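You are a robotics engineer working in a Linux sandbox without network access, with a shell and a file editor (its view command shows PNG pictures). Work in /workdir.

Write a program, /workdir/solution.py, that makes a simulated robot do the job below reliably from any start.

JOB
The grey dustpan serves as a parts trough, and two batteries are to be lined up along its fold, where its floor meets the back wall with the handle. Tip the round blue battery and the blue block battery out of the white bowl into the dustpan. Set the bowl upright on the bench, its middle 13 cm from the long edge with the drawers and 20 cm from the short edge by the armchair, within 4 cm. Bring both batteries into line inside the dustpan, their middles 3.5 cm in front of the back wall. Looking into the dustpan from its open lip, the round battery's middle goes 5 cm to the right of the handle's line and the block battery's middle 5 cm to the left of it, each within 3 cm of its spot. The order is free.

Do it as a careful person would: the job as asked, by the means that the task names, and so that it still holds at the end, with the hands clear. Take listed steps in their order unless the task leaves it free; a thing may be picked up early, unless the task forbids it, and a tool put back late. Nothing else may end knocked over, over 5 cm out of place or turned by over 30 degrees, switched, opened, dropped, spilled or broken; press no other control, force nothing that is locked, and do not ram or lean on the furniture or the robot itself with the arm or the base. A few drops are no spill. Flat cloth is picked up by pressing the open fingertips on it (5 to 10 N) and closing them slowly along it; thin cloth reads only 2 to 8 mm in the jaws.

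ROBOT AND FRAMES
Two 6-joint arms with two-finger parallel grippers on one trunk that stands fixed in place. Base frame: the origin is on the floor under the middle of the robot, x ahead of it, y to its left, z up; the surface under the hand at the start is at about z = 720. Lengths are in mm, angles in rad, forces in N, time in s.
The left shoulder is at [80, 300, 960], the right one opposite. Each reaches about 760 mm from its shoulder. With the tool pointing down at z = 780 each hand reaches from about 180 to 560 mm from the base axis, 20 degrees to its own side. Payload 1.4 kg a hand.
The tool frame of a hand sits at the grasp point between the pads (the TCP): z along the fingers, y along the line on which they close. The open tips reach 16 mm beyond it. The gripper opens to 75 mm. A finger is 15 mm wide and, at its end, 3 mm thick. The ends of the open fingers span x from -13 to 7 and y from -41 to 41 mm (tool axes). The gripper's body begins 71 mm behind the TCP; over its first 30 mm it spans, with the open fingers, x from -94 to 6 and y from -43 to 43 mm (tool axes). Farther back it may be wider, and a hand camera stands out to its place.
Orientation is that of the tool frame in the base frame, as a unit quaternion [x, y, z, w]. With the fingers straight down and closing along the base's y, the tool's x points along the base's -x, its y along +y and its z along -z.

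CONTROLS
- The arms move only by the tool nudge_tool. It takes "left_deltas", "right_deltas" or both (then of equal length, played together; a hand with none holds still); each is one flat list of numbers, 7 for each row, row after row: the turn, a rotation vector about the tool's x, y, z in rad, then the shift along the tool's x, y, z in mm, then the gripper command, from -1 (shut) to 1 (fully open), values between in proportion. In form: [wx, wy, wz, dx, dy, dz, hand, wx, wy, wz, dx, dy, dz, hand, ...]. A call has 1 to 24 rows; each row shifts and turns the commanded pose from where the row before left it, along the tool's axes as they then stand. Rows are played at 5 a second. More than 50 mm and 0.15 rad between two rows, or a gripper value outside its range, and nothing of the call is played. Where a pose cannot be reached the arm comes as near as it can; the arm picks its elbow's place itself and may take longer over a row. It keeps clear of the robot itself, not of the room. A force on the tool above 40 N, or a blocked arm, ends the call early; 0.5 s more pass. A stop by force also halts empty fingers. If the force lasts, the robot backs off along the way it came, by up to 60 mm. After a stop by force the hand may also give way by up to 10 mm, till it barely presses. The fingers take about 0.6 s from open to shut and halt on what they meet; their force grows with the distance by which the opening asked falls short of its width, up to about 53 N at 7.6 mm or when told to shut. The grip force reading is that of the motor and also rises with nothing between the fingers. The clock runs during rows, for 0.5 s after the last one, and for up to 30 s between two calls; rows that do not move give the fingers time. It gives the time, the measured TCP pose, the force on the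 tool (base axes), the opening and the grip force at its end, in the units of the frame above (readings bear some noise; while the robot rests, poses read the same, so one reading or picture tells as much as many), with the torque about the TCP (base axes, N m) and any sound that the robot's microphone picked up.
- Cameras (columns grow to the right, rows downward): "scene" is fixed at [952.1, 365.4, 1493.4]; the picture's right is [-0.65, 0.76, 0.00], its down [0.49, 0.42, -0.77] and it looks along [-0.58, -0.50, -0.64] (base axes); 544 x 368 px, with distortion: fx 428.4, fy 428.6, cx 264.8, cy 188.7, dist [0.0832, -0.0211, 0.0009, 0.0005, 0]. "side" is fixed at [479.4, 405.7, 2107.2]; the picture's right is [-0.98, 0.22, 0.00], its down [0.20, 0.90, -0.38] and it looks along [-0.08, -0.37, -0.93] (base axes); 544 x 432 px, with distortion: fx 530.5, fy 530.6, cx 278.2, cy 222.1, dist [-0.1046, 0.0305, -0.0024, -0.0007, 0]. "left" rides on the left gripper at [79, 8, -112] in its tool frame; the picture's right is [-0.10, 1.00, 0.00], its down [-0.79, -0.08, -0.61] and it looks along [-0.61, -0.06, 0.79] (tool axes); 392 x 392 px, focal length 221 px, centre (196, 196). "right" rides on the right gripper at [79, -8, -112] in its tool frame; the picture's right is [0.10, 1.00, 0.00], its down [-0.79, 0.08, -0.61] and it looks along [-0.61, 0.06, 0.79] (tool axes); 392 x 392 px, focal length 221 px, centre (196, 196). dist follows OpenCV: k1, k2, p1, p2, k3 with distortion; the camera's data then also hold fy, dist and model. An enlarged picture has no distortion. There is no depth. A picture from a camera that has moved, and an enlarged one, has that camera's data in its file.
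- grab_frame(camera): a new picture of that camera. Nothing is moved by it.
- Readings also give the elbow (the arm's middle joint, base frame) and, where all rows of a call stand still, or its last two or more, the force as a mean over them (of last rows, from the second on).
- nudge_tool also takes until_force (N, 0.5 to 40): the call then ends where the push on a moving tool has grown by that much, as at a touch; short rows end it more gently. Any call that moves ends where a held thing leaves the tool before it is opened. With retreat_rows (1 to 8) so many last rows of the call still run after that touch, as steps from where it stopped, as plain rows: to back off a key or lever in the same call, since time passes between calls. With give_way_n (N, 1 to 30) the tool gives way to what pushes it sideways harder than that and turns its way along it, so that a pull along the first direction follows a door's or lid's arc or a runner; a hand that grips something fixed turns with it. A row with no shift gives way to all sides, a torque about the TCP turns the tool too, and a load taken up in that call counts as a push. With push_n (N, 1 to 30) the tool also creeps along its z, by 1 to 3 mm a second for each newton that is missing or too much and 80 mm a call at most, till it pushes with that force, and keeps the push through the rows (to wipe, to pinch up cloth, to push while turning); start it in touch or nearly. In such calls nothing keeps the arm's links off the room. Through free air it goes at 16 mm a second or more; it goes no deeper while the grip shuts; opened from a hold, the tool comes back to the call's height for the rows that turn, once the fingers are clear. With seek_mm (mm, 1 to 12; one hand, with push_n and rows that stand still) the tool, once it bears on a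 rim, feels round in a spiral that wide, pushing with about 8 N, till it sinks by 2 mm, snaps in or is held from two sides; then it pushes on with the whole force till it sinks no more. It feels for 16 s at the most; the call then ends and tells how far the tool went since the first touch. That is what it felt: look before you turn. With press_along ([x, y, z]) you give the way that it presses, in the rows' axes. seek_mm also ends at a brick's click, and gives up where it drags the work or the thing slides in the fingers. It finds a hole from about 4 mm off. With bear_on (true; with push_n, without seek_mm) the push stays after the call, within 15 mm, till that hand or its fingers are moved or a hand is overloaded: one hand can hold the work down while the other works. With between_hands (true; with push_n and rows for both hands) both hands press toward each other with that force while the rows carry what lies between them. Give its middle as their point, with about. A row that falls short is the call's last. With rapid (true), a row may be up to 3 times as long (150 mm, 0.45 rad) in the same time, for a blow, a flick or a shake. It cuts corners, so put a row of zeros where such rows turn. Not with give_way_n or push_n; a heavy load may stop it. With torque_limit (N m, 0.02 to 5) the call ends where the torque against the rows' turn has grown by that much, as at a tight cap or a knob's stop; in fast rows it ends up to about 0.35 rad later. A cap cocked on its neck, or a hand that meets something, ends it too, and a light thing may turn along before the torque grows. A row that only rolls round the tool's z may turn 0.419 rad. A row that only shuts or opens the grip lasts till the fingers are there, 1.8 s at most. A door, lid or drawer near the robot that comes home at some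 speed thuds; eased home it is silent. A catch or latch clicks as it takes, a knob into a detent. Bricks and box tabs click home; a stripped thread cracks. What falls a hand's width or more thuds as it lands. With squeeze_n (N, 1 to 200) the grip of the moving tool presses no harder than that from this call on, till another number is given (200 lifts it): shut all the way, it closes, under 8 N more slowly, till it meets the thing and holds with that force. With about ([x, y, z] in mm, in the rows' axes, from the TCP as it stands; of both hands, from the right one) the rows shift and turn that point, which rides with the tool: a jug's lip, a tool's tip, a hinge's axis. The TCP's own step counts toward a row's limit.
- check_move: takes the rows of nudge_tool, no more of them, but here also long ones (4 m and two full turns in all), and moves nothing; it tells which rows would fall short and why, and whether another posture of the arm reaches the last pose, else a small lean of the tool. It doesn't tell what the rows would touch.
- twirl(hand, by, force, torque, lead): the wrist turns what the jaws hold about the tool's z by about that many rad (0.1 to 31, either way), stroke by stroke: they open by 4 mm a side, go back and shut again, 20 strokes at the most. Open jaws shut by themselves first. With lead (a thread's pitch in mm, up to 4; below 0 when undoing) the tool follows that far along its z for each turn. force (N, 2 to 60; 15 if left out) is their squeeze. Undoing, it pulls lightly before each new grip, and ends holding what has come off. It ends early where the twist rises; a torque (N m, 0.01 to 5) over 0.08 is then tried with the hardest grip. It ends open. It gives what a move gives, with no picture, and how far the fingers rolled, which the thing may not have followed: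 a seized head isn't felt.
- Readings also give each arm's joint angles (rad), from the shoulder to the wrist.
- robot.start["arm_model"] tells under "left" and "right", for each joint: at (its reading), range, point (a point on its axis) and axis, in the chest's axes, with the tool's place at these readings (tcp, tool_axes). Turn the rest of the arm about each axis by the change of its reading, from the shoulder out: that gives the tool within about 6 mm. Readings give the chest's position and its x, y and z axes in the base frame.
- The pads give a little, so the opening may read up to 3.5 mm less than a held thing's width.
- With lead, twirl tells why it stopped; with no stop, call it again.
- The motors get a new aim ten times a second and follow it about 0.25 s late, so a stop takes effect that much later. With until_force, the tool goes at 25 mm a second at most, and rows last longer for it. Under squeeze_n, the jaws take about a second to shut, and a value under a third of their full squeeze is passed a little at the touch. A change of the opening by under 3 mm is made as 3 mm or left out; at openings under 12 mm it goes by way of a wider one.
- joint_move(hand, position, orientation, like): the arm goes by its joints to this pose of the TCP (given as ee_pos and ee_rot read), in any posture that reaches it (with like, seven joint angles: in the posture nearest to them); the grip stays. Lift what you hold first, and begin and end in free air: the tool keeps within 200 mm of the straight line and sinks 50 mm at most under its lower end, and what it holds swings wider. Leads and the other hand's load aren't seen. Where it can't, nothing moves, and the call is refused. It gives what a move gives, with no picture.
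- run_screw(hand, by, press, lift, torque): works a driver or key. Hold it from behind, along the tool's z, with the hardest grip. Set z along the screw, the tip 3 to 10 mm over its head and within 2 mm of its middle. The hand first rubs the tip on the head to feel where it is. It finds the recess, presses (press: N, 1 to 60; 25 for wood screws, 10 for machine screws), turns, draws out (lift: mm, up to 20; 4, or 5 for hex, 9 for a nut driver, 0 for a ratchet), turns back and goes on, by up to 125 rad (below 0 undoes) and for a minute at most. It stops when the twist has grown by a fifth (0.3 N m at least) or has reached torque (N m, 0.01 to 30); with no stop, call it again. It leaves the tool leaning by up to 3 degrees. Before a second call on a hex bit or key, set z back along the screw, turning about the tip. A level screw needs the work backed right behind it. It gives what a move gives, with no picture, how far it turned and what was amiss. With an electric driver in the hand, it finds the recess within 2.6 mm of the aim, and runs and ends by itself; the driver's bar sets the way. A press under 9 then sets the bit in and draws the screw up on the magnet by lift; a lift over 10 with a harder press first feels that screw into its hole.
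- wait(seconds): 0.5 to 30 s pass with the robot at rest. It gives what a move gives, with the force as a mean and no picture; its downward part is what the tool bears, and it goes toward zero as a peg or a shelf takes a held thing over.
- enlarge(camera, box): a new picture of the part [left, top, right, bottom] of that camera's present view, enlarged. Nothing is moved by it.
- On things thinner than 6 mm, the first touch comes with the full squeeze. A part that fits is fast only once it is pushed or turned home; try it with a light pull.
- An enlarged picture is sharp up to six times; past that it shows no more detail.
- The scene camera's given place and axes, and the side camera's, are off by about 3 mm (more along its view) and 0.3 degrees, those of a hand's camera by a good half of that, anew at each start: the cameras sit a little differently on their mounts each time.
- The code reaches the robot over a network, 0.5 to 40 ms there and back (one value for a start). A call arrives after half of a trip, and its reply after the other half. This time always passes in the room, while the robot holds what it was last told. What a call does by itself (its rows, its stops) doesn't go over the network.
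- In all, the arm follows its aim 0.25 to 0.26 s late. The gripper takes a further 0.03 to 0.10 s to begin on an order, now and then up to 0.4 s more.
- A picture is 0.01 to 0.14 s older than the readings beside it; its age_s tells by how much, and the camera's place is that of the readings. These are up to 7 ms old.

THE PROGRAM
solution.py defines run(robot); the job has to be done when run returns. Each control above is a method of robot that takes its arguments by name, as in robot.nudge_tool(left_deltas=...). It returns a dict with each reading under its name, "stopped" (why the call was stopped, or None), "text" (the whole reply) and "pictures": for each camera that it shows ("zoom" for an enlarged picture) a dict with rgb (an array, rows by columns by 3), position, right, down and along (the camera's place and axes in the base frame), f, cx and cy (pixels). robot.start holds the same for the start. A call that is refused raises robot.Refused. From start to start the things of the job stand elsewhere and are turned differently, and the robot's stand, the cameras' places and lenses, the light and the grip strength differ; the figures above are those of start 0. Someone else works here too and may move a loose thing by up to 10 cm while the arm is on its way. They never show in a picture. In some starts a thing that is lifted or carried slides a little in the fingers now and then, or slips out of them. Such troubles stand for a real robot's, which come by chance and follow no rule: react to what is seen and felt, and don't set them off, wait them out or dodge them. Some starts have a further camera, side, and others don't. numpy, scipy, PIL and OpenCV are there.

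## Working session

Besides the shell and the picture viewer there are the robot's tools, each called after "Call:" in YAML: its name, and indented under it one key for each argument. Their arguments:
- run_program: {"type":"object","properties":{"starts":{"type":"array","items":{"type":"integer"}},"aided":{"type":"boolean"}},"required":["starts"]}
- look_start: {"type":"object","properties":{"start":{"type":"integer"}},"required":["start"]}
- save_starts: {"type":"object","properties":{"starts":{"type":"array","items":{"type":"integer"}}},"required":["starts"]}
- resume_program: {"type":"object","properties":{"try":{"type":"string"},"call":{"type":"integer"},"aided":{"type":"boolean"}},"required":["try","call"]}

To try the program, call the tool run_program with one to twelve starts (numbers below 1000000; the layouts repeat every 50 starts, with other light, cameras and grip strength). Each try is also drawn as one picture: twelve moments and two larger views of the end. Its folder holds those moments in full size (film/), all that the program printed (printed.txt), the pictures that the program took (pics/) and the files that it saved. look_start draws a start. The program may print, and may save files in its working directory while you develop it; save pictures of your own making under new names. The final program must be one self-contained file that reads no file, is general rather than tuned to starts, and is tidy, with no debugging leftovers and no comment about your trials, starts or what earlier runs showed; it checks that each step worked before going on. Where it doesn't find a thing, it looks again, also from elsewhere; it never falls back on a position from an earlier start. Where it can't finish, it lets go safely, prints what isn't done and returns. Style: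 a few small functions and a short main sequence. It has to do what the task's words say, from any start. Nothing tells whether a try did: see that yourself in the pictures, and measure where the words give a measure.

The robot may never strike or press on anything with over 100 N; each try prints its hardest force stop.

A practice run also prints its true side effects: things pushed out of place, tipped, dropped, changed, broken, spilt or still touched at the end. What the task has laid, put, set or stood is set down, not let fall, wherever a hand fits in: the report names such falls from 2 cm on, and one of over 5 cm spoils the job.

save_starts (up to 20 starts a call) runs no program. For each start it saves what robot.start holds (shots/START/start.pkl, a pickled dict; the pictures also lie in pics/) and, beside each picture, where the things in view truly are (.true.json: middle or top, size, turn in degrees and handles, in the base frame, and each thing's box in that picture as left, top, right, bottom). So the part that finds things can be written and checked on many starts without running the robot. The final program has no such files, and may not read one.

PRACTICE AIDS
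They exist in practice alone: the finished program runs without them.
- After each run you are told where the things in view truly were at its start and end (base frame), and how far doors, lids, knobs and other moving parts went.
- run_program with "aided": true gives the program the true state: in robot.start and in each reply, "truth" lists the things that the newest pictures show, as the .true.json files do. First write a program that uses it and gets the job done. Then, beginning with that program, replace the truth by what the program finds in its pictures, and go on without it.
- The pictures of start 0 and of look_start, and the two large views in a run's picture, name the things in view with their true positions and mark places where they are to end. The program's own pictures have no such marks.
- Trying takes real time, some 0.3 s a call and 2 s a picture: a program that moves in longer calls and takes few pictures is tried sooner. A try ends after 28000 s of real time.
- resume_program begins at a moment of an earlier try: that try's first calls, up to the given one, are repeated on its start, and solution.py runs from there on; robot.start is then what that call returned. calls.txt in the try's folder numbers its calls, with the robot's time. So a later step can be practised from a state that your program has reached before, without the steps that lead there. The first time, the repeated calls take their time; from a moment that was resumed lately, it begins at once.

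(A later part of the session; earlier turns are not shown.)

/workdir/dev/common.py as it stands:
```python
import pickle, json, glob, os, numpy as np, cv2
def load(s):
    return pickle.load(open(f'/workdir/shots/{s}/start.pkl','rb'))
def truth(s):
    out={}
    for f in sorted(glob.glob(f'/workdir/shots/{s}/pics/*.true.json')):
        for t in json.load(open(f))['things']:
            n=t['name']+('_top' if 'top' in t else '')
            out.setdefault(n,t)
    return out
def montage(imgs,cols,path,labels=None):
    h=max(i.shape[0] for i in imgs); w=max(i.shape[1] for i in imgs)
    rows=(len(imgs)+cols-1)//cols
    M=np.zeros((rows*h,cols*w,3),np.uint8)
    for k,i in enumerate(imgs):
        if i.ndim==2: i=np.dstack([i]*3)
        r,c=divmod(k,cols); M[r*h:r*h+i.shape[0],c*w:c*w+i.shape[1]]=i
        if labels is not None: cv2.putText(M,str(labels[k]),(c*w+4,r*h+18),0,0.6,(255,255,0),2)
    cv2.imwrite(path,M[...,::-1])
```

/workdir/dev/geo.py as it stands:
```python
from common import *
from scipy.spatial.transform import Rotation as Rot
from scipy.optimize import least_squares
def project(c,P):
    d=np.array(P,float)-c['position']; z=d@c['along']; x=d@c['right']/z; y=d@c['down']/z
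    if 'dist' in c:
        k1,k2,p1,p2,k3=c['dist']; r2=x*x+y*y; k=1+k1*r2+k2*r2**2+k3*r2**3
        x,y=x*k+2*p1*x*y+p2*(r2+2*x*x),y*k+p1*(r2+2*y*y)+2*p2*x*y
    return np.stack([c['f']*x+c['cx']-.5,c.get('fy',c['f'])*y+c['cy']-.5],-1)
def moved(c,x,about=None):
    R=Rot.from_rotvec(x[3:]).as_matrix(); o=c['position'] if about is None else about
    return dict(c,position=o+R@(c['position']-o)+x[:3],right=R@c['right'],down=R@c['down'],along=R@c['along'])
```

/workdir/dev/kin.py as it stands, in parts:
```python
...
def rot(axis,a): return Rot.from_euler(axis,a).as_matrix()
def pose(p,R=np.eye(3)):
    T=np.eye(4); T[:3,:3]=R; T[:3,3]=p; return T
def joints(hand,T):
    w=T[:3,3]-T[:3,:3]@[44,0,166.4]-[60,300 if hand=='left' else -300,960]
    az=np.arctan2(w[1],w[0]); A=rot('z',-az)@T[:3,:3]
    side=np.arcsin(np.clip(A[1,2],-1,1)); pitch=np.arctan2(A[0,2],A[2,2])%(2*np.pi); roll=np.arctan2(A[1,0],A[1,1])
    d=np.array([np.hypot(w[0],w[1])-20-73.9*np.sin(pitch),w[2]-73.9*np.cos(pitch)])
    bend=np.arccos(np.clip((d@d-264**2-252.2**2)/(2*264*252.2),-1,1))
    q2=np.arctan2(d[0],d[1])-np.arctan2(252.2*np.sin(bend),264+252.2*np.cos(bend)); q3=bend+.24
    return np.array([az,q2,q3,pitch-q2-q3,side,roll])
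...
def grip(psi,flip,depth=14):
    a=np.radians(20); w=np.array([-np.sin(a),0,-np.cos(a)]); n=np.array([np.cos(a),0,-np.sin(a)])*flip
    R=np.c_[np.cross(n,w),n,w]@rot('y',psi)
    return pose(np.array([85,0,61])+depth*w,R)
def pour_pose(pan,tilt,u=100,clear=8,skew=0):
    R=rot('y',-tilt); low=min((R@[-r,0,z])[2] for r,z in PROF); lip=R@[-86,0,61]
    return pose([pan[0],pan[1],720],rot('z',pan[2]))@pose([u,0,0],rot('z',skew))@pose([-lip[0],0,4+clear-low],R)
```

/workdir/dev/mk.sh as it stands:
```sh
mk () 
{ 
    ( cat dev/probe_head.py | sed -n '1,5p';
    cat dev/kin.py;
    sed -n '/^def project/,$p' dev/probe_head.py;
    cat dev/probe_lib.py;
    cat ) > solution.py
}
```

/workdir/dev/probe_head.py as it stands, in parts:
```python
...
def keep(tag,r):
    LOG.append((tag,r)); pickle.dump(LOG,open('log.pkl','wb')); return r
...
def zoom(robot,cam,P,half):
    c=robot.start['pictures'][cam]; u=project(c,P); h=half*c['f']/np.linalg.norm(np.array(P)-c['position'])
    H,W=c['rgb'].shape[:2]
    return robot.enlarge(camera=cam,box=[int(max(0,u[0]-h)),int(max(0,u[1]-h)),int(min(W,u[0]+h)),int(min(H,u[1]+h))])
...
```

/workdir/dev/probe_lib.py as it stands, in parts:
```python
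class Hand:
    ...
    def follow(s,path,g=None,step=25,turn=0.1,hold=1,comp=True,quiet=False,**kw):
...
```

Call:
run_program:
  starts: [2,3,5,9]
  aided: true

```text
start 2: the program ran to its end; ended at 51 s after 35 calls; force stops 0; side effects: none; picture: runs/005_start2/film.png
truly, at the start (base frame, mm): bowl middle [423.0, 91.0, 751.0], turned 7.0 degrees; dustpan middle [460.0, -258.0, 752.0], turned 90.0 degrees; aa battery middle [421.0, 111.0, 732.0], turned 7.0 degrees; dustpan top [460.0, -220.0, 725.0], turned 90.0 degrees; block battery middle [425.0, 76.0, 749.0], turned 7.0 degrees
truly, at the end (base frame, mm): bowl middle [423.0, 102.0, 751.0], turned 14.0 degrees; dustpan middle [460.0, -258.0, 752.0], turned 90.0 degrees; aa battery middle [460.0, -198.0, 731.0], turned 6.0 degrees; dustpan top [460.0, -220.0, 725.0], turned 90.0 degrees; block battery middle [469.0, -229.0, 737.0], turned 90.0 degrees; left bench drawer middle [498.0, 168.0, 586.0], slid to 0.0 (shut 0.0, open 330.0); towel middle [703.0, -41.0, 730.0], its own corners [[802.0, 46.0, 724.0], [818.0, -102.0, 723.0], [607.0, -127.0, 723.0], [583.0, -28.0, 724.0]], 43% lying open; speaker cabinet middle [715.0, -158.0, 760.0], turned -122.0 degrees
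truly, parts that move: left bench drawer slides from 0 (shut) to 330 (open) mm: 0 at the start, 0 to 0 on the way, 0 at the end; middle bench drawer slides from 0 (shut) to 330 (open) mm: 0 at the start, 0 to 0 on the way, 0 at the end
 cmd [ 473. -113.  878.] err [ 2. -0.  1.] [-0.2 -0.2 -0.1] lag [ -4.  -3. -14.] [-1.5  2.  -0.4] F [2.8, 0.2, -3.5] w 4.9 51.5 
     ('bow', 469, -131, 805, -83, 68) ('aa ', 450, -133, 773, -4, 99) ('blo', 467, -180, 755, 167, 93) [ 10. -65.  38.]
t 27.4 cmd [ 473. -138.  888.] err [4. 2. 5.] [ 0.1 -1.2  0.1] lag [-0. -1. -9.] [-1.4  0.9 -0.3] F [2.1, 0.6, -0.5] w 4.9 52.0 
     ('bow', 473, -141, 818, -72, 79) ('aa ', 460, -198, 731, 6, 56) ('blo', 469, -229, 737, 90, 90) [ 10. -65.  38.]
t 28.9 cmd [ 473. -165.  897.] err [1. 0. 6.] [-0.1 -0.7 -0.1] lag [ 1. -1. -3.] [-1.5  0.2 -0.4] F [0.5, -0.3, 0.2] w 4.9 51.7 
     ('bow', 470, -156, 827, -22, 89) ('aa ', 460, -198, 731, 6, 56) ('blo', 469, -229, 737, 90, 90) [ 10. -65.  39.]
t 30.5 cmd [ 473. -193.  901.] err [-1.  1.  1.] [-0.3 -0.2 -0.6] lag [ 0. -0. -2.] [-1.8 -0.  -1. ] F [0.4, 0.4, 0.7] w 4.9 52.2 
     ('bow', 469, -170, 828, 72, 99) ('aa ', 460, -198, 731, 6, 56) ('blo', 469, -229, 737, 90, 90) [  9. -65.  41.]
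t 33.4 cmd [473. -71. 874.] err [-4.  0. -2.] [1.6 0.5 0.9] lag [-4.  0. -3.] [-0.1  0.5 -0.1] F [-3.7, -1.3, -0.5] w 3.8 52.3 
t 36.3 cmd [473. -40. 797.] err [2. 2. 0.] [1.3 0.  0.1] lag [-1.  2. -3.] [ 1.2  0.5 -0. ] F [-6.0, -6.1, -1.0] w 3.8 51.8 
t 38.5 cmd [427.  14. 788.] err [ -2.  -4. -10.] [-1.6  0.8 -0.6] lag [ -4.  -2. -13.] [-0.4  1.4 -0.6] F [4.4, 5.3, -3.5] w 3.8 52.0 
t 40.8 cmd [375.  61. 788.] err [-0. -3.  2.] [-0.5  0.4  0. ] lag [ -4.  -4. -11.] [-0.9  1.8 -0.6] F [2.3, 4.2, -2.7] w 3.8 52.4 
t 43.1 cmd [346.  91. 788.] err [-2. -2. -3.] [-0.8  0.5  0.2] lag [ -6.  -6. -14.] [-1.7  2.2 -0.4] F [2.4, 3.7, -3.2] w 3.8 51.7 
     ('bow', 418, 96, 771, 14, 5) ('aa ', 460, -198, 731, 6, 56) ('blo', 469, -229, 737, 90, 90) [ 10. -65.  38.]
t 44.2 cmd [346.  91. 768.] err [ 3.  5. 16.] [ 1.3 -1.   0.1] lag [-3. -1.  1.] [-0.4  1.2 -0.3] F [0.2, -0.7, 1.3] w 3.8 51.7 
t 46.2 cmd [346.  91. 758.] err [2. 2. 5.] [ 0.9 -1.   0.1] lag [-1.  1.  6.] [ 0.5  0.2 -0.2] F [-0.9, -2.3, 2.5] w 3.8 51.9 
t 47.3 cmd [346.  91. 758.] err [4. 4. 4.] [ 0.8 -1.   0.1] lag [ 3.  5. 10.] [ 1.3 -0.8 -0.2] F [-1.4, -3.7, 2.5] w 3.8 51.9 
t 48.8 cmd [350.  95. 762.] err [-2. -3. -4.] [-0.7  0.5 -0. ] lag [1. 3. 6.] [ 0.6 -0.3 -0.2] F [-1.8, -2.5, 1.9] w 49.0 0.0 
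t 50.5 cmd [346.  91. 858.] err [ -1.  -6. -15.] [-1.3  0.6  0.1] lag [-0. -3. -9.] [-0.8  0.3 -0.1] F [-0.8, -0.5, -2.2] w 49.0 0.0 
     ('bow', 423, 102, 751, 14, 0) ('aa ', 460, -198, 731, 6, 56) ('blo', 469, -229, 737, 90, 90)

start 3: the program ran to its end; ended at 50 s after 35 calls; force stops 0; side effects: none; picture: runs/005_start3/film.png
truly, at the start (base frame, mm): bowl middle [426.0, 110.0, 751.0], turned 166.0 degrees; dustpan middle [460.0, -258.0, 752.0], turned 90.0 degrees; aa battery middle [421.0, 91.0, 732.0], turned 166.0 degrees; dustpan top [460.0, -220.0, 725.0], turned 90.0 degrees; block battery middle [430.0, 124.0, 749.0], turned 166.0 degrees
truly, at the end (base frame, mm): bowl middle [426.0, 119.0, 751.0], turned 170.0 degrees; dustpan middle [460.0, -258.0, 752.0], turned 90.0 degrees; aa battery middle [473.0, -196.0, 731.0], turned 1.0 degrees; dustpan top [460.0, -220.0, 725.0], turned 90.0 degrees; block battery middle [478.0, -229.0, 732.0], turned -4.0 degrees; left bench drawer middle [498.0, 168.0, 586.0], slid to 0.0 (shut 0.0, open 330.0); towel middle [703.0, -41.0, 730.0], its own corners [[802.0, 46.0, 724.0], [818.0, -102.0, 723.0], [607.0, -127.0, 723.0], [583.0, -28.0, 724.0]], 43% lying open; speaker housing middle [778.0, 155.0, 733.0], turned -150.0 degrees; speaker cabinet middle [715.0, -158.0, 760.0], turned -122.0 degrees
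truly, parts that move: left bench drawer slides from 0 (shut) to 330 (open) mm: 0 at the start, 0 to 0 on the way, 0 at the end; middle bench drawer slides from 0 (shut) to 330 (open) mm: 0 at the start, 0 to 0 on the way, 0 at the end
d [ 473. -113.  878.] err [3. 1. 2.] [-0.2 -0.3  0. ] lag [ -3.  -1. -11.] [-1.4  1.7 -0.4] F [4.9, 0.4, -2.2] w 7.3 52.1 
     ('bow', 471, -134, 806, 30, 69) ('aa ', 472, -169, 753, 3, 120) ('blo', 483, -213, 741, -14, 119) [  8. -68.  37.]
t 27.3 cmd [ 473. -138.  888.] err [1. 0. 2.] [ 0.3 -0.5  0. ] lag [-2. -1. -9.] [-1.1  1.1 -0.3] F [4.6, 0.4, -3.0] w 7.3 52.1 
     ('bow', 470, -146, 813, 15, 80) ('aa ', 475, -195, 747, -3, 51) ('blo', 478, -224, 732, -6, 90) [  8. -68.  37.]
t 28.9 cmd [ 473. -165.  897.] err [2. 1. 8.] [-0.2 -1.2 -0.3] lag [-0. -0. -1.] [-1.3 -0.1 -0.6] F [0.1, 1.1, 0.4] w 7.3 52.6 
     ('bow', 474, -158, 828, 0, 90) ('aa ', 476, -196, 746, -1, 57) ('blo', 478, -226, 732, -6, 90) [  7. -66.  38.]
t 30.4 cmd [ 473. -193.  901.] err [ 2. -1. -1.] [-0.2 -0.2 -0.3] lag [ 2. -1. -2.] [-1.5 -0.3 -1. ] F [-0.1, -0.3, 0.7] w 7.3 52.5 
     ('bow', 474, -174, 826, -17, 100) ('aa ', 473, -196, 731, 1, 83) ('blo', 478, -229, 732, -4, 90) [  5. -66.  40.]
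t 33.4 cmd [473. -71. 874.] err [-5. -0.  1.] [1.6 0.9 0.8] lag [-4. -1. -1.] [ 0.1  0.6 -0.2] F [-6.2, -1.5, -1.5] w 7.3 52.3 
t 36.3 cmd [473. -40. 797.] err [3. 2. 0.] [ 1.1 -0.4 -0. ] lag [-1.  1. -1.] [ 1.2  0.3 -0.2] F [-7.0, -6.8, -0.7] w 7.3 52.4 
t 38.4 cmd [424.  18. 788.] err [ -2.  -3. -10.] [-1.5  0.7 -0.5] lag [ -3.  -2. -11.] [-0.3  1.  -0.7] F [3.8, 4.6, -2.3] w 7.3 52.2 
t 40.7 cmd [372.  66. 788.] err [-1. -2. -1.] [-1.   0.6  0.2] lag [ -3.  -4. -12.] [-1.3  1.6 -0.6] F [2.9, 4.0, -2.9] w 7.3 52.1 
t 43.1 cmd [350.  97. 788.] err [-5. -2. -2.] [-0.6  0.5  0.2] lag [ -8.  -6. -14.] [-1.9  2.1 -0.3] F [-1.1, -0.1, -2.7] w 7.3 52.4 
     ('bow', 416, 111, 768, 170, 8) ('aa ', 473, -196, 731, 1, 83) ('blo', 478, -229, 732, -4, 90) [ 14. -62.  39.]
t 44.2 cmd [350.  97. 768.] err [ 4.  4. 13.] [ 1.1 -0.9 -0.1] lag [-5. -3. -0.] [-0.8  1.2 -0.4] F [-0.5, -0.7, 0.5] w 7.3 52.1 
t 45.9 cmd [350.  97. 758.] err [5. 6. 8.] [ 1.6 -1.5  0.1] lag [0. 3. 8.] [ 0.8 -0.3 -0.3] F [-2.1, -3.6, 2.9] w 7.3 51.9 
t 47.3 cmd [350.  97. 758.] err [6. 6. 8.] [ 1.5 -1.5  0.3] lag [ 6.  9. 16.] [ 2.3 -1.7  0. ] F [-1.5, -3.7, 4.8] w 7.3 52.0 
t 48.6 cmd [356. 103. 766.] err [-5. -6. -9.] [-1.6  1.2 -0. ] lag [2. 3. 6.] [ 0.7 -0.5 -0. ] F [-2.3, -1.6, 1.7] w 48.4 0.0 
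t 50.3 cmd [350.  97. 858.] err [ -3.  -5. -15.] [-1.4  0.8  0.3] lag [-2. -2. -8.] [-0.7  0.3  0.3] F [1.5, 1.5, -2.2] w 48.4 0.1 
     ('bow', 426, 119, 751, 170, 0) ('aa ', 473, -196, 731, 1, 83) ('blo', 478, -229, 732, -4, 90)

start 5: the program ran to its end; ended at 53 s after 35 calls; force stops 0; side effects: bowl is still touched; picture: runs/005_start5/film.png
truly, at the start (base frame, mm): bowl middle [458.0, 116.0, 751.0], turned -29.0 degrees; dustpan middle [510.0, -258.0, 752.0], turned 90.0 degrees; aa battery middle [468.0, 133.0, 732.0], turned -29.0 degrees; dustpan top [510.0, -220.0, 725.0], turned 90.0 degrees; block battery middle [451.0, 103.0, 749.0], turned -29.0 degrees; speaker panel middle [692.0, -340.0, 732.0], turned -102.0 degrees; middle bench drawer middle [548.0, -295.0, 586.0], slid to 0.0 (shut 0.0, open 330.0); left bench drawer middle [548.0, 168.0, 586.0], slid to 0.0 (shut 0.0, open 330.0); speaker cabinet middle [765.0, -158.0, 760.0], turned -122.0 degrees; nail brush middle [440.0, -720.0, 737.0], turned -105.0 degrees
truly, at the end (base frame, mm): bowl middle [463.0, 111.0, 759.0], turned -41.0 degrees; dustpan middle [510.0, -258.0, 752.0], turned 90.0 degrees; aa battery middle [557.0, -200.0, 731.0], turned 59.0 degrees; dustpan top [510.0, -220.0, 725.0], turned 90.0 degrees; block battery middle [540.0, -254.0, 737.0], turned -90.0 degrees; left bench drawer middle [548.0, 168.0, 586.0], slid to 0.0 (shut 0.0, open 330.0); towel middle [753.0, -41.0, 730.0], its own corners [[852.0, 46.0, 724.0], [869.0, -102.0, 723.0], [657.0, -127.0, 723.0], [633.0, -28.0, 724.0]], 43% lying open; speaker housing middle [828.0, 155.0, 733.0], turned -150.0 degrees; speaker cabinet middle [765.0, -158.0, 760.0],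 turned -122.0 degrees
truly, parts that move: middle bench drawer slides from 0 (shut) to 330 (open) mm: 0 at the start, 0 to 0 on the way, 0 at the end; left bench drawer slides from 0 (shut) to 330 (open) mm: 0 at the start, 0 to 0 on the way, 0 at the end
2.3] w 3.2 54.0 
     ('bow', 527, -121, 826, -169, 70) ('aa ', 557, -200, 731, 59, 93) ('blo', 540, -254, 737, -90, 90) [ 11. -68.  37.]
t 26.2 cmd [ 523. -138.  888.] err [ 7. -3. 18.] [-0.1 -0.3 -0.3] lag [-0. 68. -0.] [-25.3   2.1   8.4] F [5.7, -0.1, -2.1] w 3.2 53.5 
     ('bow', 524, -147, 831, -176, 80) ('aa ', 557, -200, 731, 59, 93) ('blo', 540, -254, 737, -90, 90) [ 11. -65.  37.]
t 27.8 cmd [ 523. -165.  897.] err [ 6. -1. 22.] [-0.2 -1.4 -0.4] lag [ 6. 67. 22.] [-25.6   0.8   7.7] F [-0.5, 0.3, 0.3] w 3.2 53.8 
     ('bow', 525, -160, 846, 177, 91) ('aa ', 557, -200, 731, 59, 93) ('blo', 540, -254, 737, -90, 90) [ 10. -63.  35.]
t 29.4 cmd [ 523. -193.  901.] err [ 6. -5. 13.] [ 0.  -0.  -0.1] lag [12. 62. 34.] [-25.6   0.9   7.5] F [-0.5, -0.6, 0.6] w 3.2 53.8 
     ('bow', 524, -179, 846, 170, 101) ('aa ', 557, -200, 731, 59, 93) ('blo', 540, -254, 737, -90, 90) [  9. -60.  36.]
t 32.4 cmd [523. -71. 874.] err [-15. -18. -23.] [ 4.9 -1.8  1.4] lag [-3. 43. 11.] [-20.8  -1.5   8.5] F [-8.4, -1.0, 4.2] w 3.2 54.3 
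t 35.5 cmd [523. -40. 797.] err [ -6. -34. -25.] [-2.6  0.6 -0.1] lag [-10.  10. -14.] [-23.4  -0.6   8.5] F [-7.2, -5.3, 4.0] w 3.2 53.6 
t 36.4 cmd [470.  20. 788.] err [ 52. -79. -12.] [ -2.2  -1.  -30.6] lag [ 42. -70. -27.] [-25.1   4.7 -21.9] F [-3.9, -4.5, 2.7] w 3.2 53.6 
t 40.0 cmd [410.  70. 788.] err [ 82.  18. -23.] [-1.8 -7.6 -3.7] lag [124. -51. -49.] [-25.3  -2.2 -27.3] F [3.7, 0.8, 9.1] w 3.2 53.8 
t 42.7 cmd [382. 103. 788.] err [14. 74. -9.] [5.7 0.9 1.9] lag [138.  22. -59.] [-19.8  -0.4 -25.3] F [-4.1, -6.3, 7.6] w 3.4 54.0 
     ('bow', 472, 184, 755, -33, 8) ('aa ', 557, -200, 731, 59, 93) ('blo', 540, -254, 737, -90, 90) [ 30. -63.  39.]
t 45.1 cmd [382. 103. 768.] err [-37.  27.  15.] [2.1 2.3 3.9] lag [101.  49. -44.] [-18.2   1.6 -21. ] F [3.3, 3.7, 1.1] w 3.2 54.1 
t 48.0 cmd [382. 103. 758.] err [-22.  -7.  19.] [1.6 0.3 2. ] lag [ 78.  43. -25.] [-16.7   1.9 -18.9] F [0.1, 5.1, 3.6] w 3.2 54.3 
t 50.2 cmd [382. 103. 758.] err [  3. -15.  13.] [ 0.6 -1.8 -0. ] lag [ 81.  28. -11.] [-15.8   0.2 -19.2] F [-5.6, -3.0, 8.9] w 3.2 54.0 
t 51.7 cmd [385.  88. 772.] err [-13. -27. -30.] [-5.1  4.9 -2.2] lag [ 68.   0. -42.] [-21.7   4.4 -20.7] F [-0.3, -0.1, 1.7] w 48.6 0.9 
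t 53.5 cmd [382. 103. 858.] err [ 26.  19. -41.] [-2.6  2.3 -1.2] lag [ 95.  20. -83.] [-24.7   6.4 -21.6] F [-3.3, -2.9, 0.1] w 48.6 0.3 
     ('bow', 463, 111, 759, -41, 15) ('aa ', 557, -200, 731, 59, 93) ('blo', 540, -254, 737, -90, 90)

start 9: the program ran to its end; ended at 52 s after 35 calls; force stops 0; side effects: none; picture: runs/005_start9/film.png
truly, at the start (base frame, mm): bowl middle [502.0, 66.0, 751.0], turned -168.0 degrees; dustpan middle [475.0, -282.0, 752.0], turned -95.0 degrees; aa battery middle [506.0, 46.0, 732.0], turned -168.0 degrees; dustpan top [472.0, -320.0, 725.0], turned -95.0 degrees; block battery middle [499.0, 81.0, 749.0], turned -168.0 degrees
truly, at the end (base frame, mm): bowl middle [511.0, 62.0, 751.0], turned -176.0 degrees; dustpan middle [475.0, -282.0, 752.0], turned -95.0 degrees; aa battery middle [479.0, -330.0, 731.0], turned 144.0 degrees; dustpan top [472.0, -320.0, 725.0], turned -95.0 degrees; block battery middle [517.0, -332.0, 737.0], turned 85.0 degrees; left bench drawer middle [548.0, 118.0, 586.0], slid to 0.0 (shut 0.0, open 330.0); towel middle [753.0, -91.0, 730.0], its own corners [[852.0, -4.0, 724.0], [868.0, -152.0, 723.0], [657.0, -177.0, 723.0], [633.0, -78.0, 724.0]], 43% lying open; speaker cabinet middle [765.0, -208.0, 760.0], turned -122.0 degrees; speaker housing middle [828.0, 105.0, 733.0], turned -150.0 degrees; middle bench drawer middle [548.0, -345.0, 586.0], slid to 0.0 (shut 0.0, open 330.0)
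truly, parts that move: left bench drawer slides from 0 (shut) to 330 (open) mm: 0 at the start, 0 to 0 on the way, 0 at the end; middle bench drawer slides from 0 (shut) to 330 (open) mm: 0 at the start, 0 to 0 on the way, 0 at the end; right bench drawer slides from 0 (shut) to 330 (open) mm: 0 at the start, 0 to 0 on the way, 0 at the end
476. -428.  878.] err [ 2. -0.  7.] [-0.1 -1.3  0.2] lag [-3.  1. -5.] [1.  1.  0.5] F [4.6, -0.7, -1.7] w 4.4 51.2 
     ('bow', 474, -408, 814, -174, 66) ('aa ', 476, -374, 764, 173, 167) ('blo', 517, -333, 737, 85, 90) [10. 64. 35.]
t 27.6 cmd [ 478. -403.  888.] err [ 0. -0.  1.] [ 0.5 -0.4 -0.2] lag [-3.  1. -4.] [1.5 0.7 0.3] F [-3.2, -0.8, -1.7] w 4.4 50.9 
     ('bow', 472, -394, 815, -179, 75) ('aa ', 473, -368, 760, 172, 176) ('blo', 517, -333, 737, 85, 90) [11. 66. 35.]
t 29.2 cmd [ 480. -376.  897.] err [ 1. -1.  0.] [-0.1 -0.2 -0. ] lag [-2. -0. -4.] [1.5 0.5 0.3] F [-4.7, -2.2, 0.9] w 4.4 51.4 
     ('bow', 473, -381, 822, 174, 85) ('aa ', 479, -330, 731, 144, 53) ('blo', 517, -332, 737, 85, 90) [10. 67. 35.]
t 30.9 cmd [ 483. -348.  901.] err [ 1. -1. -1.] [ 0.3 -0.3 -0.1] lag [-1. -1. -5.] [1.8 0.2 0.2] F [-2.4, -2.3, -0.6] w 4.4 51.0 
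     ('bow', 474, -365, 826, 168, 95) ('aa ', 479, -330, 731, 144, 53) ('blo', 517, -332, 737, 85, 90) [11. 67. 35.]
t 33.9 cmd [ 472. -469.  874.] err [-4.  2. -2.] [-1.5  1.  -0.4] lag [-4.  1. -7.] [ 0.3  1.2 -0.2] F [0.7, -0.7, -3.2] w 4.4 50.9 
t 36.8 cmd [ 469. -501.  797.] err [ 2. -3.  6.] [-1.7 -0.4  0.1] lag [-3. -2. -1.] [-1.3  0.7 -0.1] F [-7.9, 6.5, -0.6] w 4.0 50.4 
t 39.2 cmd [ 473. -367.  843.] err [-2.  0. -7.] [1.2 0.8 0.2] lag [-5. -2. -8.] [-0.1  1.5  0.1] F [4.3, -1.1, -3.3] w 4.0 50.7 
t 41.5 cmd [ 477. -188.  843.] err [-4. -3.  1.] [-0.7  0.6  0.3] lag [-9. -5. -8.] [-0.8  2.2  0.4] F [-1.1, -0.6, -2.6] w 3.8 50.9 
t 43.9 cmd [482.  -8. 843.] err [ 3. -1.  4.] [-0.3 -1.   0.1] lag [-6. -6. -4.] [-1.2  1.2  0.5] F [-4.9, -2.5, -1.1] w 3.8 50.9 
     ('bow', 513, 60, 839, -176, 0) ('aa ', 479, -330, 731, 144, 53) ('blo', 517, -332, 737, 85, 90) [ 6. 67. 34.]
t 46.3 cmd [482.  -8. 768.] err [ 1. -0.  3.] [-0.4 -0.3 -0.3] lag [-5. -6. -1.] [-1.6  0.9  0.2] F [0.6, 0.2, -0.1] w 3.8 50.9 
t 47.6 cmd [482.  -8. 758.] err [0. 1. 1.] [ 0.1 -0.2 -0.1] lag [-5. -5. -0.] [-1.5  0.7  0.1] F [-1.4, -1.7, 1.7] w 3.8 51.2 
t 48.6 cmd [482.  -8. 758.] err [1. 1. 1.] [ 0.2 -0.1 -0.1] lag [-4. -5.  1.] [-1.2  0.6 -0. ] F [-1.6, -0.6, 1.9] w 3.8 51.0 
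t 50.1 cmd [483.  -8. 759.] err [2. 3. 2.] [ 0.8 -0.8  0.2] lag [-1. -2.  2.] [-0.5 -0.2  0.2] F [-0.4, -0.9, 1.6] w 48.8 0.1 
t 51.7 cmd [482.  -8. 858.] err [ -2.  -0. -11.] [0.1 0.9 0. ] lag [-3. -2. -9.] [-0.3  0.7  0.2] F [-3.3, -2.9, -1.8] w 48.8 0.1 
     ('bow', 511, 62, 751, -176, 0) ('aa ', 479, -330, 731, 144, 53) ('blo', 517, -332, 737, 85, 90)
```

```bash
cd /workdir && sed -n 11,19p runs/005_start5/printed.txt | cut -c1-250; sed -n 10,16p runs/005_start5/calls.txt; python3 - <<'EOF'
import sys; sys.path.insert(0,'dev')
from kin import *
np.set_printoptions(suppress=True,linewidth=200,precision=2)
G=pose([0,0,0],rot('z',np.radians(-10)))@grip(np.radians(-25),1,24)
for t in (0,25,50): print(joints('right',pour_pose([510,-301.4,np.pi/2],np.radians(t))@G))
EOF
```

```text
     ('bow', 448, 105, 756, -36, 9) ('aa ', 457, 122, 734, -33, 46) ('blo', 440, 92, 756, -36, 9) [ 25. -57.  41.]
t 13.5 cmd [400.  79. 788.] err [-14.  -6.  -3.] [-0.7  3.7  0.3] lag [-3.  3.  0.] [0.7 0.4 0.9] F [-3.4, -3.5, 0.6] w 4.8 54.1 
t 15.8 cmd [453.  35. 788.] err [-3. -1. -7.] [ 0.   1.  -0.5] lag [-6.  2. -7.] [0.7 1.5 0.4] F [-3.8, -4.3, 0.4] w 3.2 53.9 
t 17.8 cmd [523. -40. 788.] err [-9. 16. -2.] [ 0.5 -0.3  5.8] lag [-16.  18.  -9.] [1.1 1.2 6.2] F [-3.3, -1.9, 0.1] w 3.2 54.4 
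t 18.7 cmd [523. -45. 820.] err [ -3.  12. -32.] [-23.6  -1.6   2.8] lag [-19.  30. -41.] [-22.6   0.9   8.6] F [-1.4, -0.5, -0.3] w 3.2 54.0 
t 22.3 cmd [523. -80. 859.] err [ 0. 28.  1.] [-2.9  1.4  0. ] lag [-18.  58. -41.] [-25.3   2.5   8.9] F [1.5, 2.1, -2.8] w 3.2 54.1 
     ('bow', 515, -97, 793, -159, 52) ('aa ', 530, -93, 768, -149, 82) ('blo', 506, -122, 761, 177, 110) [ 10. -70.  39.]
t 24.4 cmd [ 523. -113.  878.] err [11. 13. 23.] [ 0.1 -0.1 -0.1] lag [ -7.  71. -18.] [-25.2   2.4   8.8] F [2.6, 0.9, -2.3] w 3.2 54.0 
     ('bow', 527, -121, 826, -169, 70) ('aa ', 557, -200, 731, 59, 93) ('blo', 540, -254, 737, -90, 90) [ 11. -68.  37.]
10 13.5 s nudge_tool
11 15.8 s nudge_tool
12 17.8 s nudge_tool
13 18.7 s nudge_tool
14 22.3 s nudge_tool
15 22.3 s grab_frame
16 24.4 s nudge_tool
[ 0.63  1.49  0.24  1.33 -0.55  0.7 ]
[ 0.5   0.96  1.08  0.76 -0.16  0.65]
[0.3  0.72 1.47 0.45 0.29 0.64]
```

```bash
cd /workdir && source dev/mk.sh && mk <<'EOF'
def run(robot):
    np.set_printoptions(suppress=True,linewidth=200)
    H=Hand(robot,'right'); D=np.diag([-1.,1,-1])
    sc=robot.grab_frame(camera='scene'); robot.start['pictures']=sc['pictures']
    H.follow([pose([400,-100,920],D)],g=1)
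    for roll in (0,1.57):
        T=pose([480,-480,860],rot('z',-.3)@rot('y',-.9)@D@rot('z',roll)); H.follow([T]); H.follow([T])
        keep('grip',zoom(robot,'scene',(H.T@[-20,0,-50,1])[:3],110))
    H.follow([pose([440,-230,880],D)]); keep('a',robot.grab_frame(camera='right'))
    R=rot('z',1.5)@D
    for z in (900,820,770):
        H.follow([pose([460,-225,z],R)]); keep('z%d'%z,robot.grab_frame(camera='right'))
    keep('zoom',robot.enlarge(camera='right',box=[100,40,300,240]))
    H.follow([pose([400,-220,770],R)],g=0)
    for f in (3,5,8):
        H.follow([pose([400,-220,760],R)])
        H.follow([pose([400,-220,715],R)],step=4,until_force=f,hold=0); print(H.T[:3,3],H.r['stopped'])
    H.follow([pose([400,-220,860],R)])
    H.follow([pose([640,-220,900],R)]); print([l for l in H.r['text'].split('\n')[15:]], [k for k in H.r][20:])
    H.follow([pose([400,-220,900],R)],comp=False)
EOF
```

```text
(no output)
```

Call:
resume_program:
  try: "005_start2"
  call: 35
  aided: true

```text
start 2: the program ran to its end; ended at 92 s after 27 calls; force stops 0; side effects: none; picture: runs/006_start2/film.png
truly, at the start (base frame, mm): bowl middle [423.0, 91.0, 751.0], turned 7.0 degrees; dustpan middle [460.0, -258.0, 752.0], turned 90.0 degrees; aa battery middle [421.0, 111.0, 732.0], turned 7.0 degrees; dustpan top [460.0, -220.0, 725.0], turned 90.0 degrees; block battery middle [425.0, 76.0, 749.0], turned 7.0 degrees
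truly, at the end (base frame, mm): bowl middle [423.0, 102.0, 751.0], turned 14.0 degrees; dustpan middle [460.0, -258.0, 752.0], turned 90.0 degrees; aa battery middle [460.0, -196.0, 731.0], turned 6.0 degrees; dustpan top [460.0, -220.0, 725.0], turned 90.0 degrees; block battery middle [410.0, -232.0, 737.0], turned 90.0 degrees; middle bench drawer middle [498.0, -295.0, 586.0], slid to 0.0 (shut 0.0, open 330.0); speaker panel middle [642.0, -340.0, 732.0], turned -102.0 degrees; speaker cabinet middle [715.0, -158.0, 760.0], turned -122.0 degrees
truly, parts that move: left bench drawer slides from 0 (shut) to 330 (open) mm: 0 at the start, 0 to 0 on the way, 0 at the end; middle bench drawer slides from 0 (shut) to 330 (open) mm: 0 at the start, 0 to 0 on the way, 0 at the end; right bench drawer slides from 0 (shut) to 330 (open) mm: 0 at the start, 0 to 0 on the way, 0 at the end
0.1 stopped in row 3 (right hand): the force on the tool changed by as much as was asked; the commanded pose now lies on the row's line, as far along as the tool got
[ 397.5 -220.8  756.9] stopped in row 3 (right hand): the force on the tool changed by as much as was asked; the commanded pose now lies on the row's line, as far along as the tool got
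t 80.4 cmd [ 400. -220.  760.] err [-1.  1. -1.] [ 0.1 -0.2 -0.2] lag [-1.  1. -1.] [ 0.1 -0.2 -0.2] F [-1.6, -1.4, -0.9] w 37.8 0.0 
t 81.9 cmd [ 400. -220.  715.] err [-0.  2. 38.] [ 0.1 -0.2 -0.2] lag [0. 0. 0.] [0. 0. 0.] F [0.6, -0.5, -0.9] w 37.8 0.0 stopped in row 5 (right hand): the force on the tool changed by as much as was asked; the commanded pose now lies on the row's line, as far along as the tool got
[ 399.5 -217.7  753. ] stopped in row 5 (right hand): the force on the tool changed by as much as was asked; the commanded pose now lies on the row's line, as far along as the tool got
t 82.8 cmd [ 400. -220.  760.] err [-3.  0. -5.] [-0.2  0.7 -0.4] lag [-3.  0. -5.] [-0.2  0.7 -0.4] F [-2.2, 0.5, -2.8] w 37.8 0.0 
t 85.5 cmd [ 400. -220.  715.] err [ 4.  1. 24.] [ 0.2 -0.6  0.2] lag [0. 0. 0.] [0. 0. 0.] F [1.3, 1.6, 0.4] w 37.8 0.1 stopped in row 11 (right hand): the force on the tool changed by as much as was asked; the commanded pose now lies on the row's line, as far along as the tool got
[ 403.9 -218.9  738.7] stopped in row 11 (right hand): the force on the tool changed by as much as was asked; the commanded pose now lies on the row's line, as far along as the tool got
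t 87.2 cmd [ 400. -220.  860.] err [-6. -4. -5.] [-0.1  0.5  0.2] lag [-6. -4. -5.] [-0.1  0.5  0.2] F [-0.7, -0.2, -2.5] w 37.8 0.1 
t 89.1 cmd [ 640. -220.  900.] err [-90.   2.  -7.] [ 0.2 -1.4 -0.1] lag [-97.  -3. -12.] [ 0.  -0.9  0.1] F [-9.6, -2.0, -2.2] w 37.8 0.1 
['right_joint angles: [0.25, 1.121, 0.0, 0.456, 1.543, 1.573, -1.25]', 'right_elbow: [310.1, -236.0, 1075.2]', 'right hand out of reach, approached as far as the arm can: row 7 (row 7: joint 4 at its end (1 is at the shoulder); short by 5.0 mm and 0.0 rad)', "right joints allow a turn about the tool's z of: [0.0, -0.698]", 'chest position: [-0.2, -0.1, 959.9]', 'chest axes: [[1.0, 0.0, 0.0], [0.0, 1.0, 0.0], [0.0, 0.0, 1.0]]'] ["right joints allow a turn about the tool's z of", 'chest position', 'chest axes', 'truth', 'pictures']
t 91.8 cmd [ 400. -220.  900.] err [-93.  -4. -24.] [0.  0.2 0.5] lag [-93.  -4. -24.] [0.  0.2 0.5] F [3.8, 1.5, -0.5] w 37.8 0.1
```

```bash
cd /workdir && cut -c1-230 runs/006_start2/printed.txt | sed -n 6,13p; cd dev; python3 - <<'EOF'
from geo import *
L=pickle.load(open('../runs/006_start2/log.pkl','rb'))
ims=[list(r['pictures'].values())[0]['rgb'] for t,r in L]
g=lambda i:(255*(i/255.)**0.55).astype(np.uint8)
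montage([g(ims[0]),g(ims[1])]+ims[2:],4,'a.png',[t for t,r in L])
EOF
```

```text
t 69.5 cmd [ 440. -230.  880.] err [-4.  1.  1.] [ 1.3  0.1 -0.6] lag [-1.  3.  6.] [ 1.2 -0.5 -0.4] F [-9.4, -1.3, -1.5] w 74.9 0.1 
t 73.5 cmd [ 460. -225.  900.] err [ 0. -1. -6.] [-0.   1.1  0.2] lag [-1.  2. -1.] [ 1.2  0.5 -0.3] F [4.8, 1.6, 0.9] w 74.9 0.0 
t 74.8 cmd [ 460. -225.  820.] err [ 2.  2. 10.] [ 0.2 -1.4  0.2] lag [ 1.  3. 10.] [ 1.3 -0.9 -0.1] F [2.3, -1.0, 2.7] w 74.9 0.0 
t 76.1 cmd [ 460. -225.  770.] err [ 3.  2. -2.] [-0.  -0.3  0.2] lag [4. 5. 8.] [ 1.3 -1.2  0.1] F [-0.8, -0.6, 2.1] w 74.9 0.2 
t 77.5 cmd [ 400. -220.  770.] err [-2. -2. -8.] [-0.6  1.3 -0.1] lag [ 2.  3. -1.] [ 0.7  0.1 -0. ] F [3.6, 1.4, -1.8] w 37.8 0.2 
t 78.4 cmd [ 400. -220.  760.] err [-2. -1.  0.] [-0.1  0.6  0.2] lag [ 0.  2. -0.] [0.7 0.7 0.1] F [3.9, 0.5, -1.4] w 37.8 0.1 
t 79.5 cmd [ 400. -220.  715.] err [-2. -1. 42.] [0.  0.  0.2] lag [0. 0. 0.] [0. 0. 0.] F [-0.2, -1.0, -1.0] w 37.8 0.1 stopped in row 3 (right hand): the force on the tool changed by as much as was asked; the commanded pose now 
[ 397.5 -220.8  756.9] stopped in row 3 (right hand): the force on the tool changed by as much as was asked; the commanded pose now lies on the row's line, as far along as the tool got
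```

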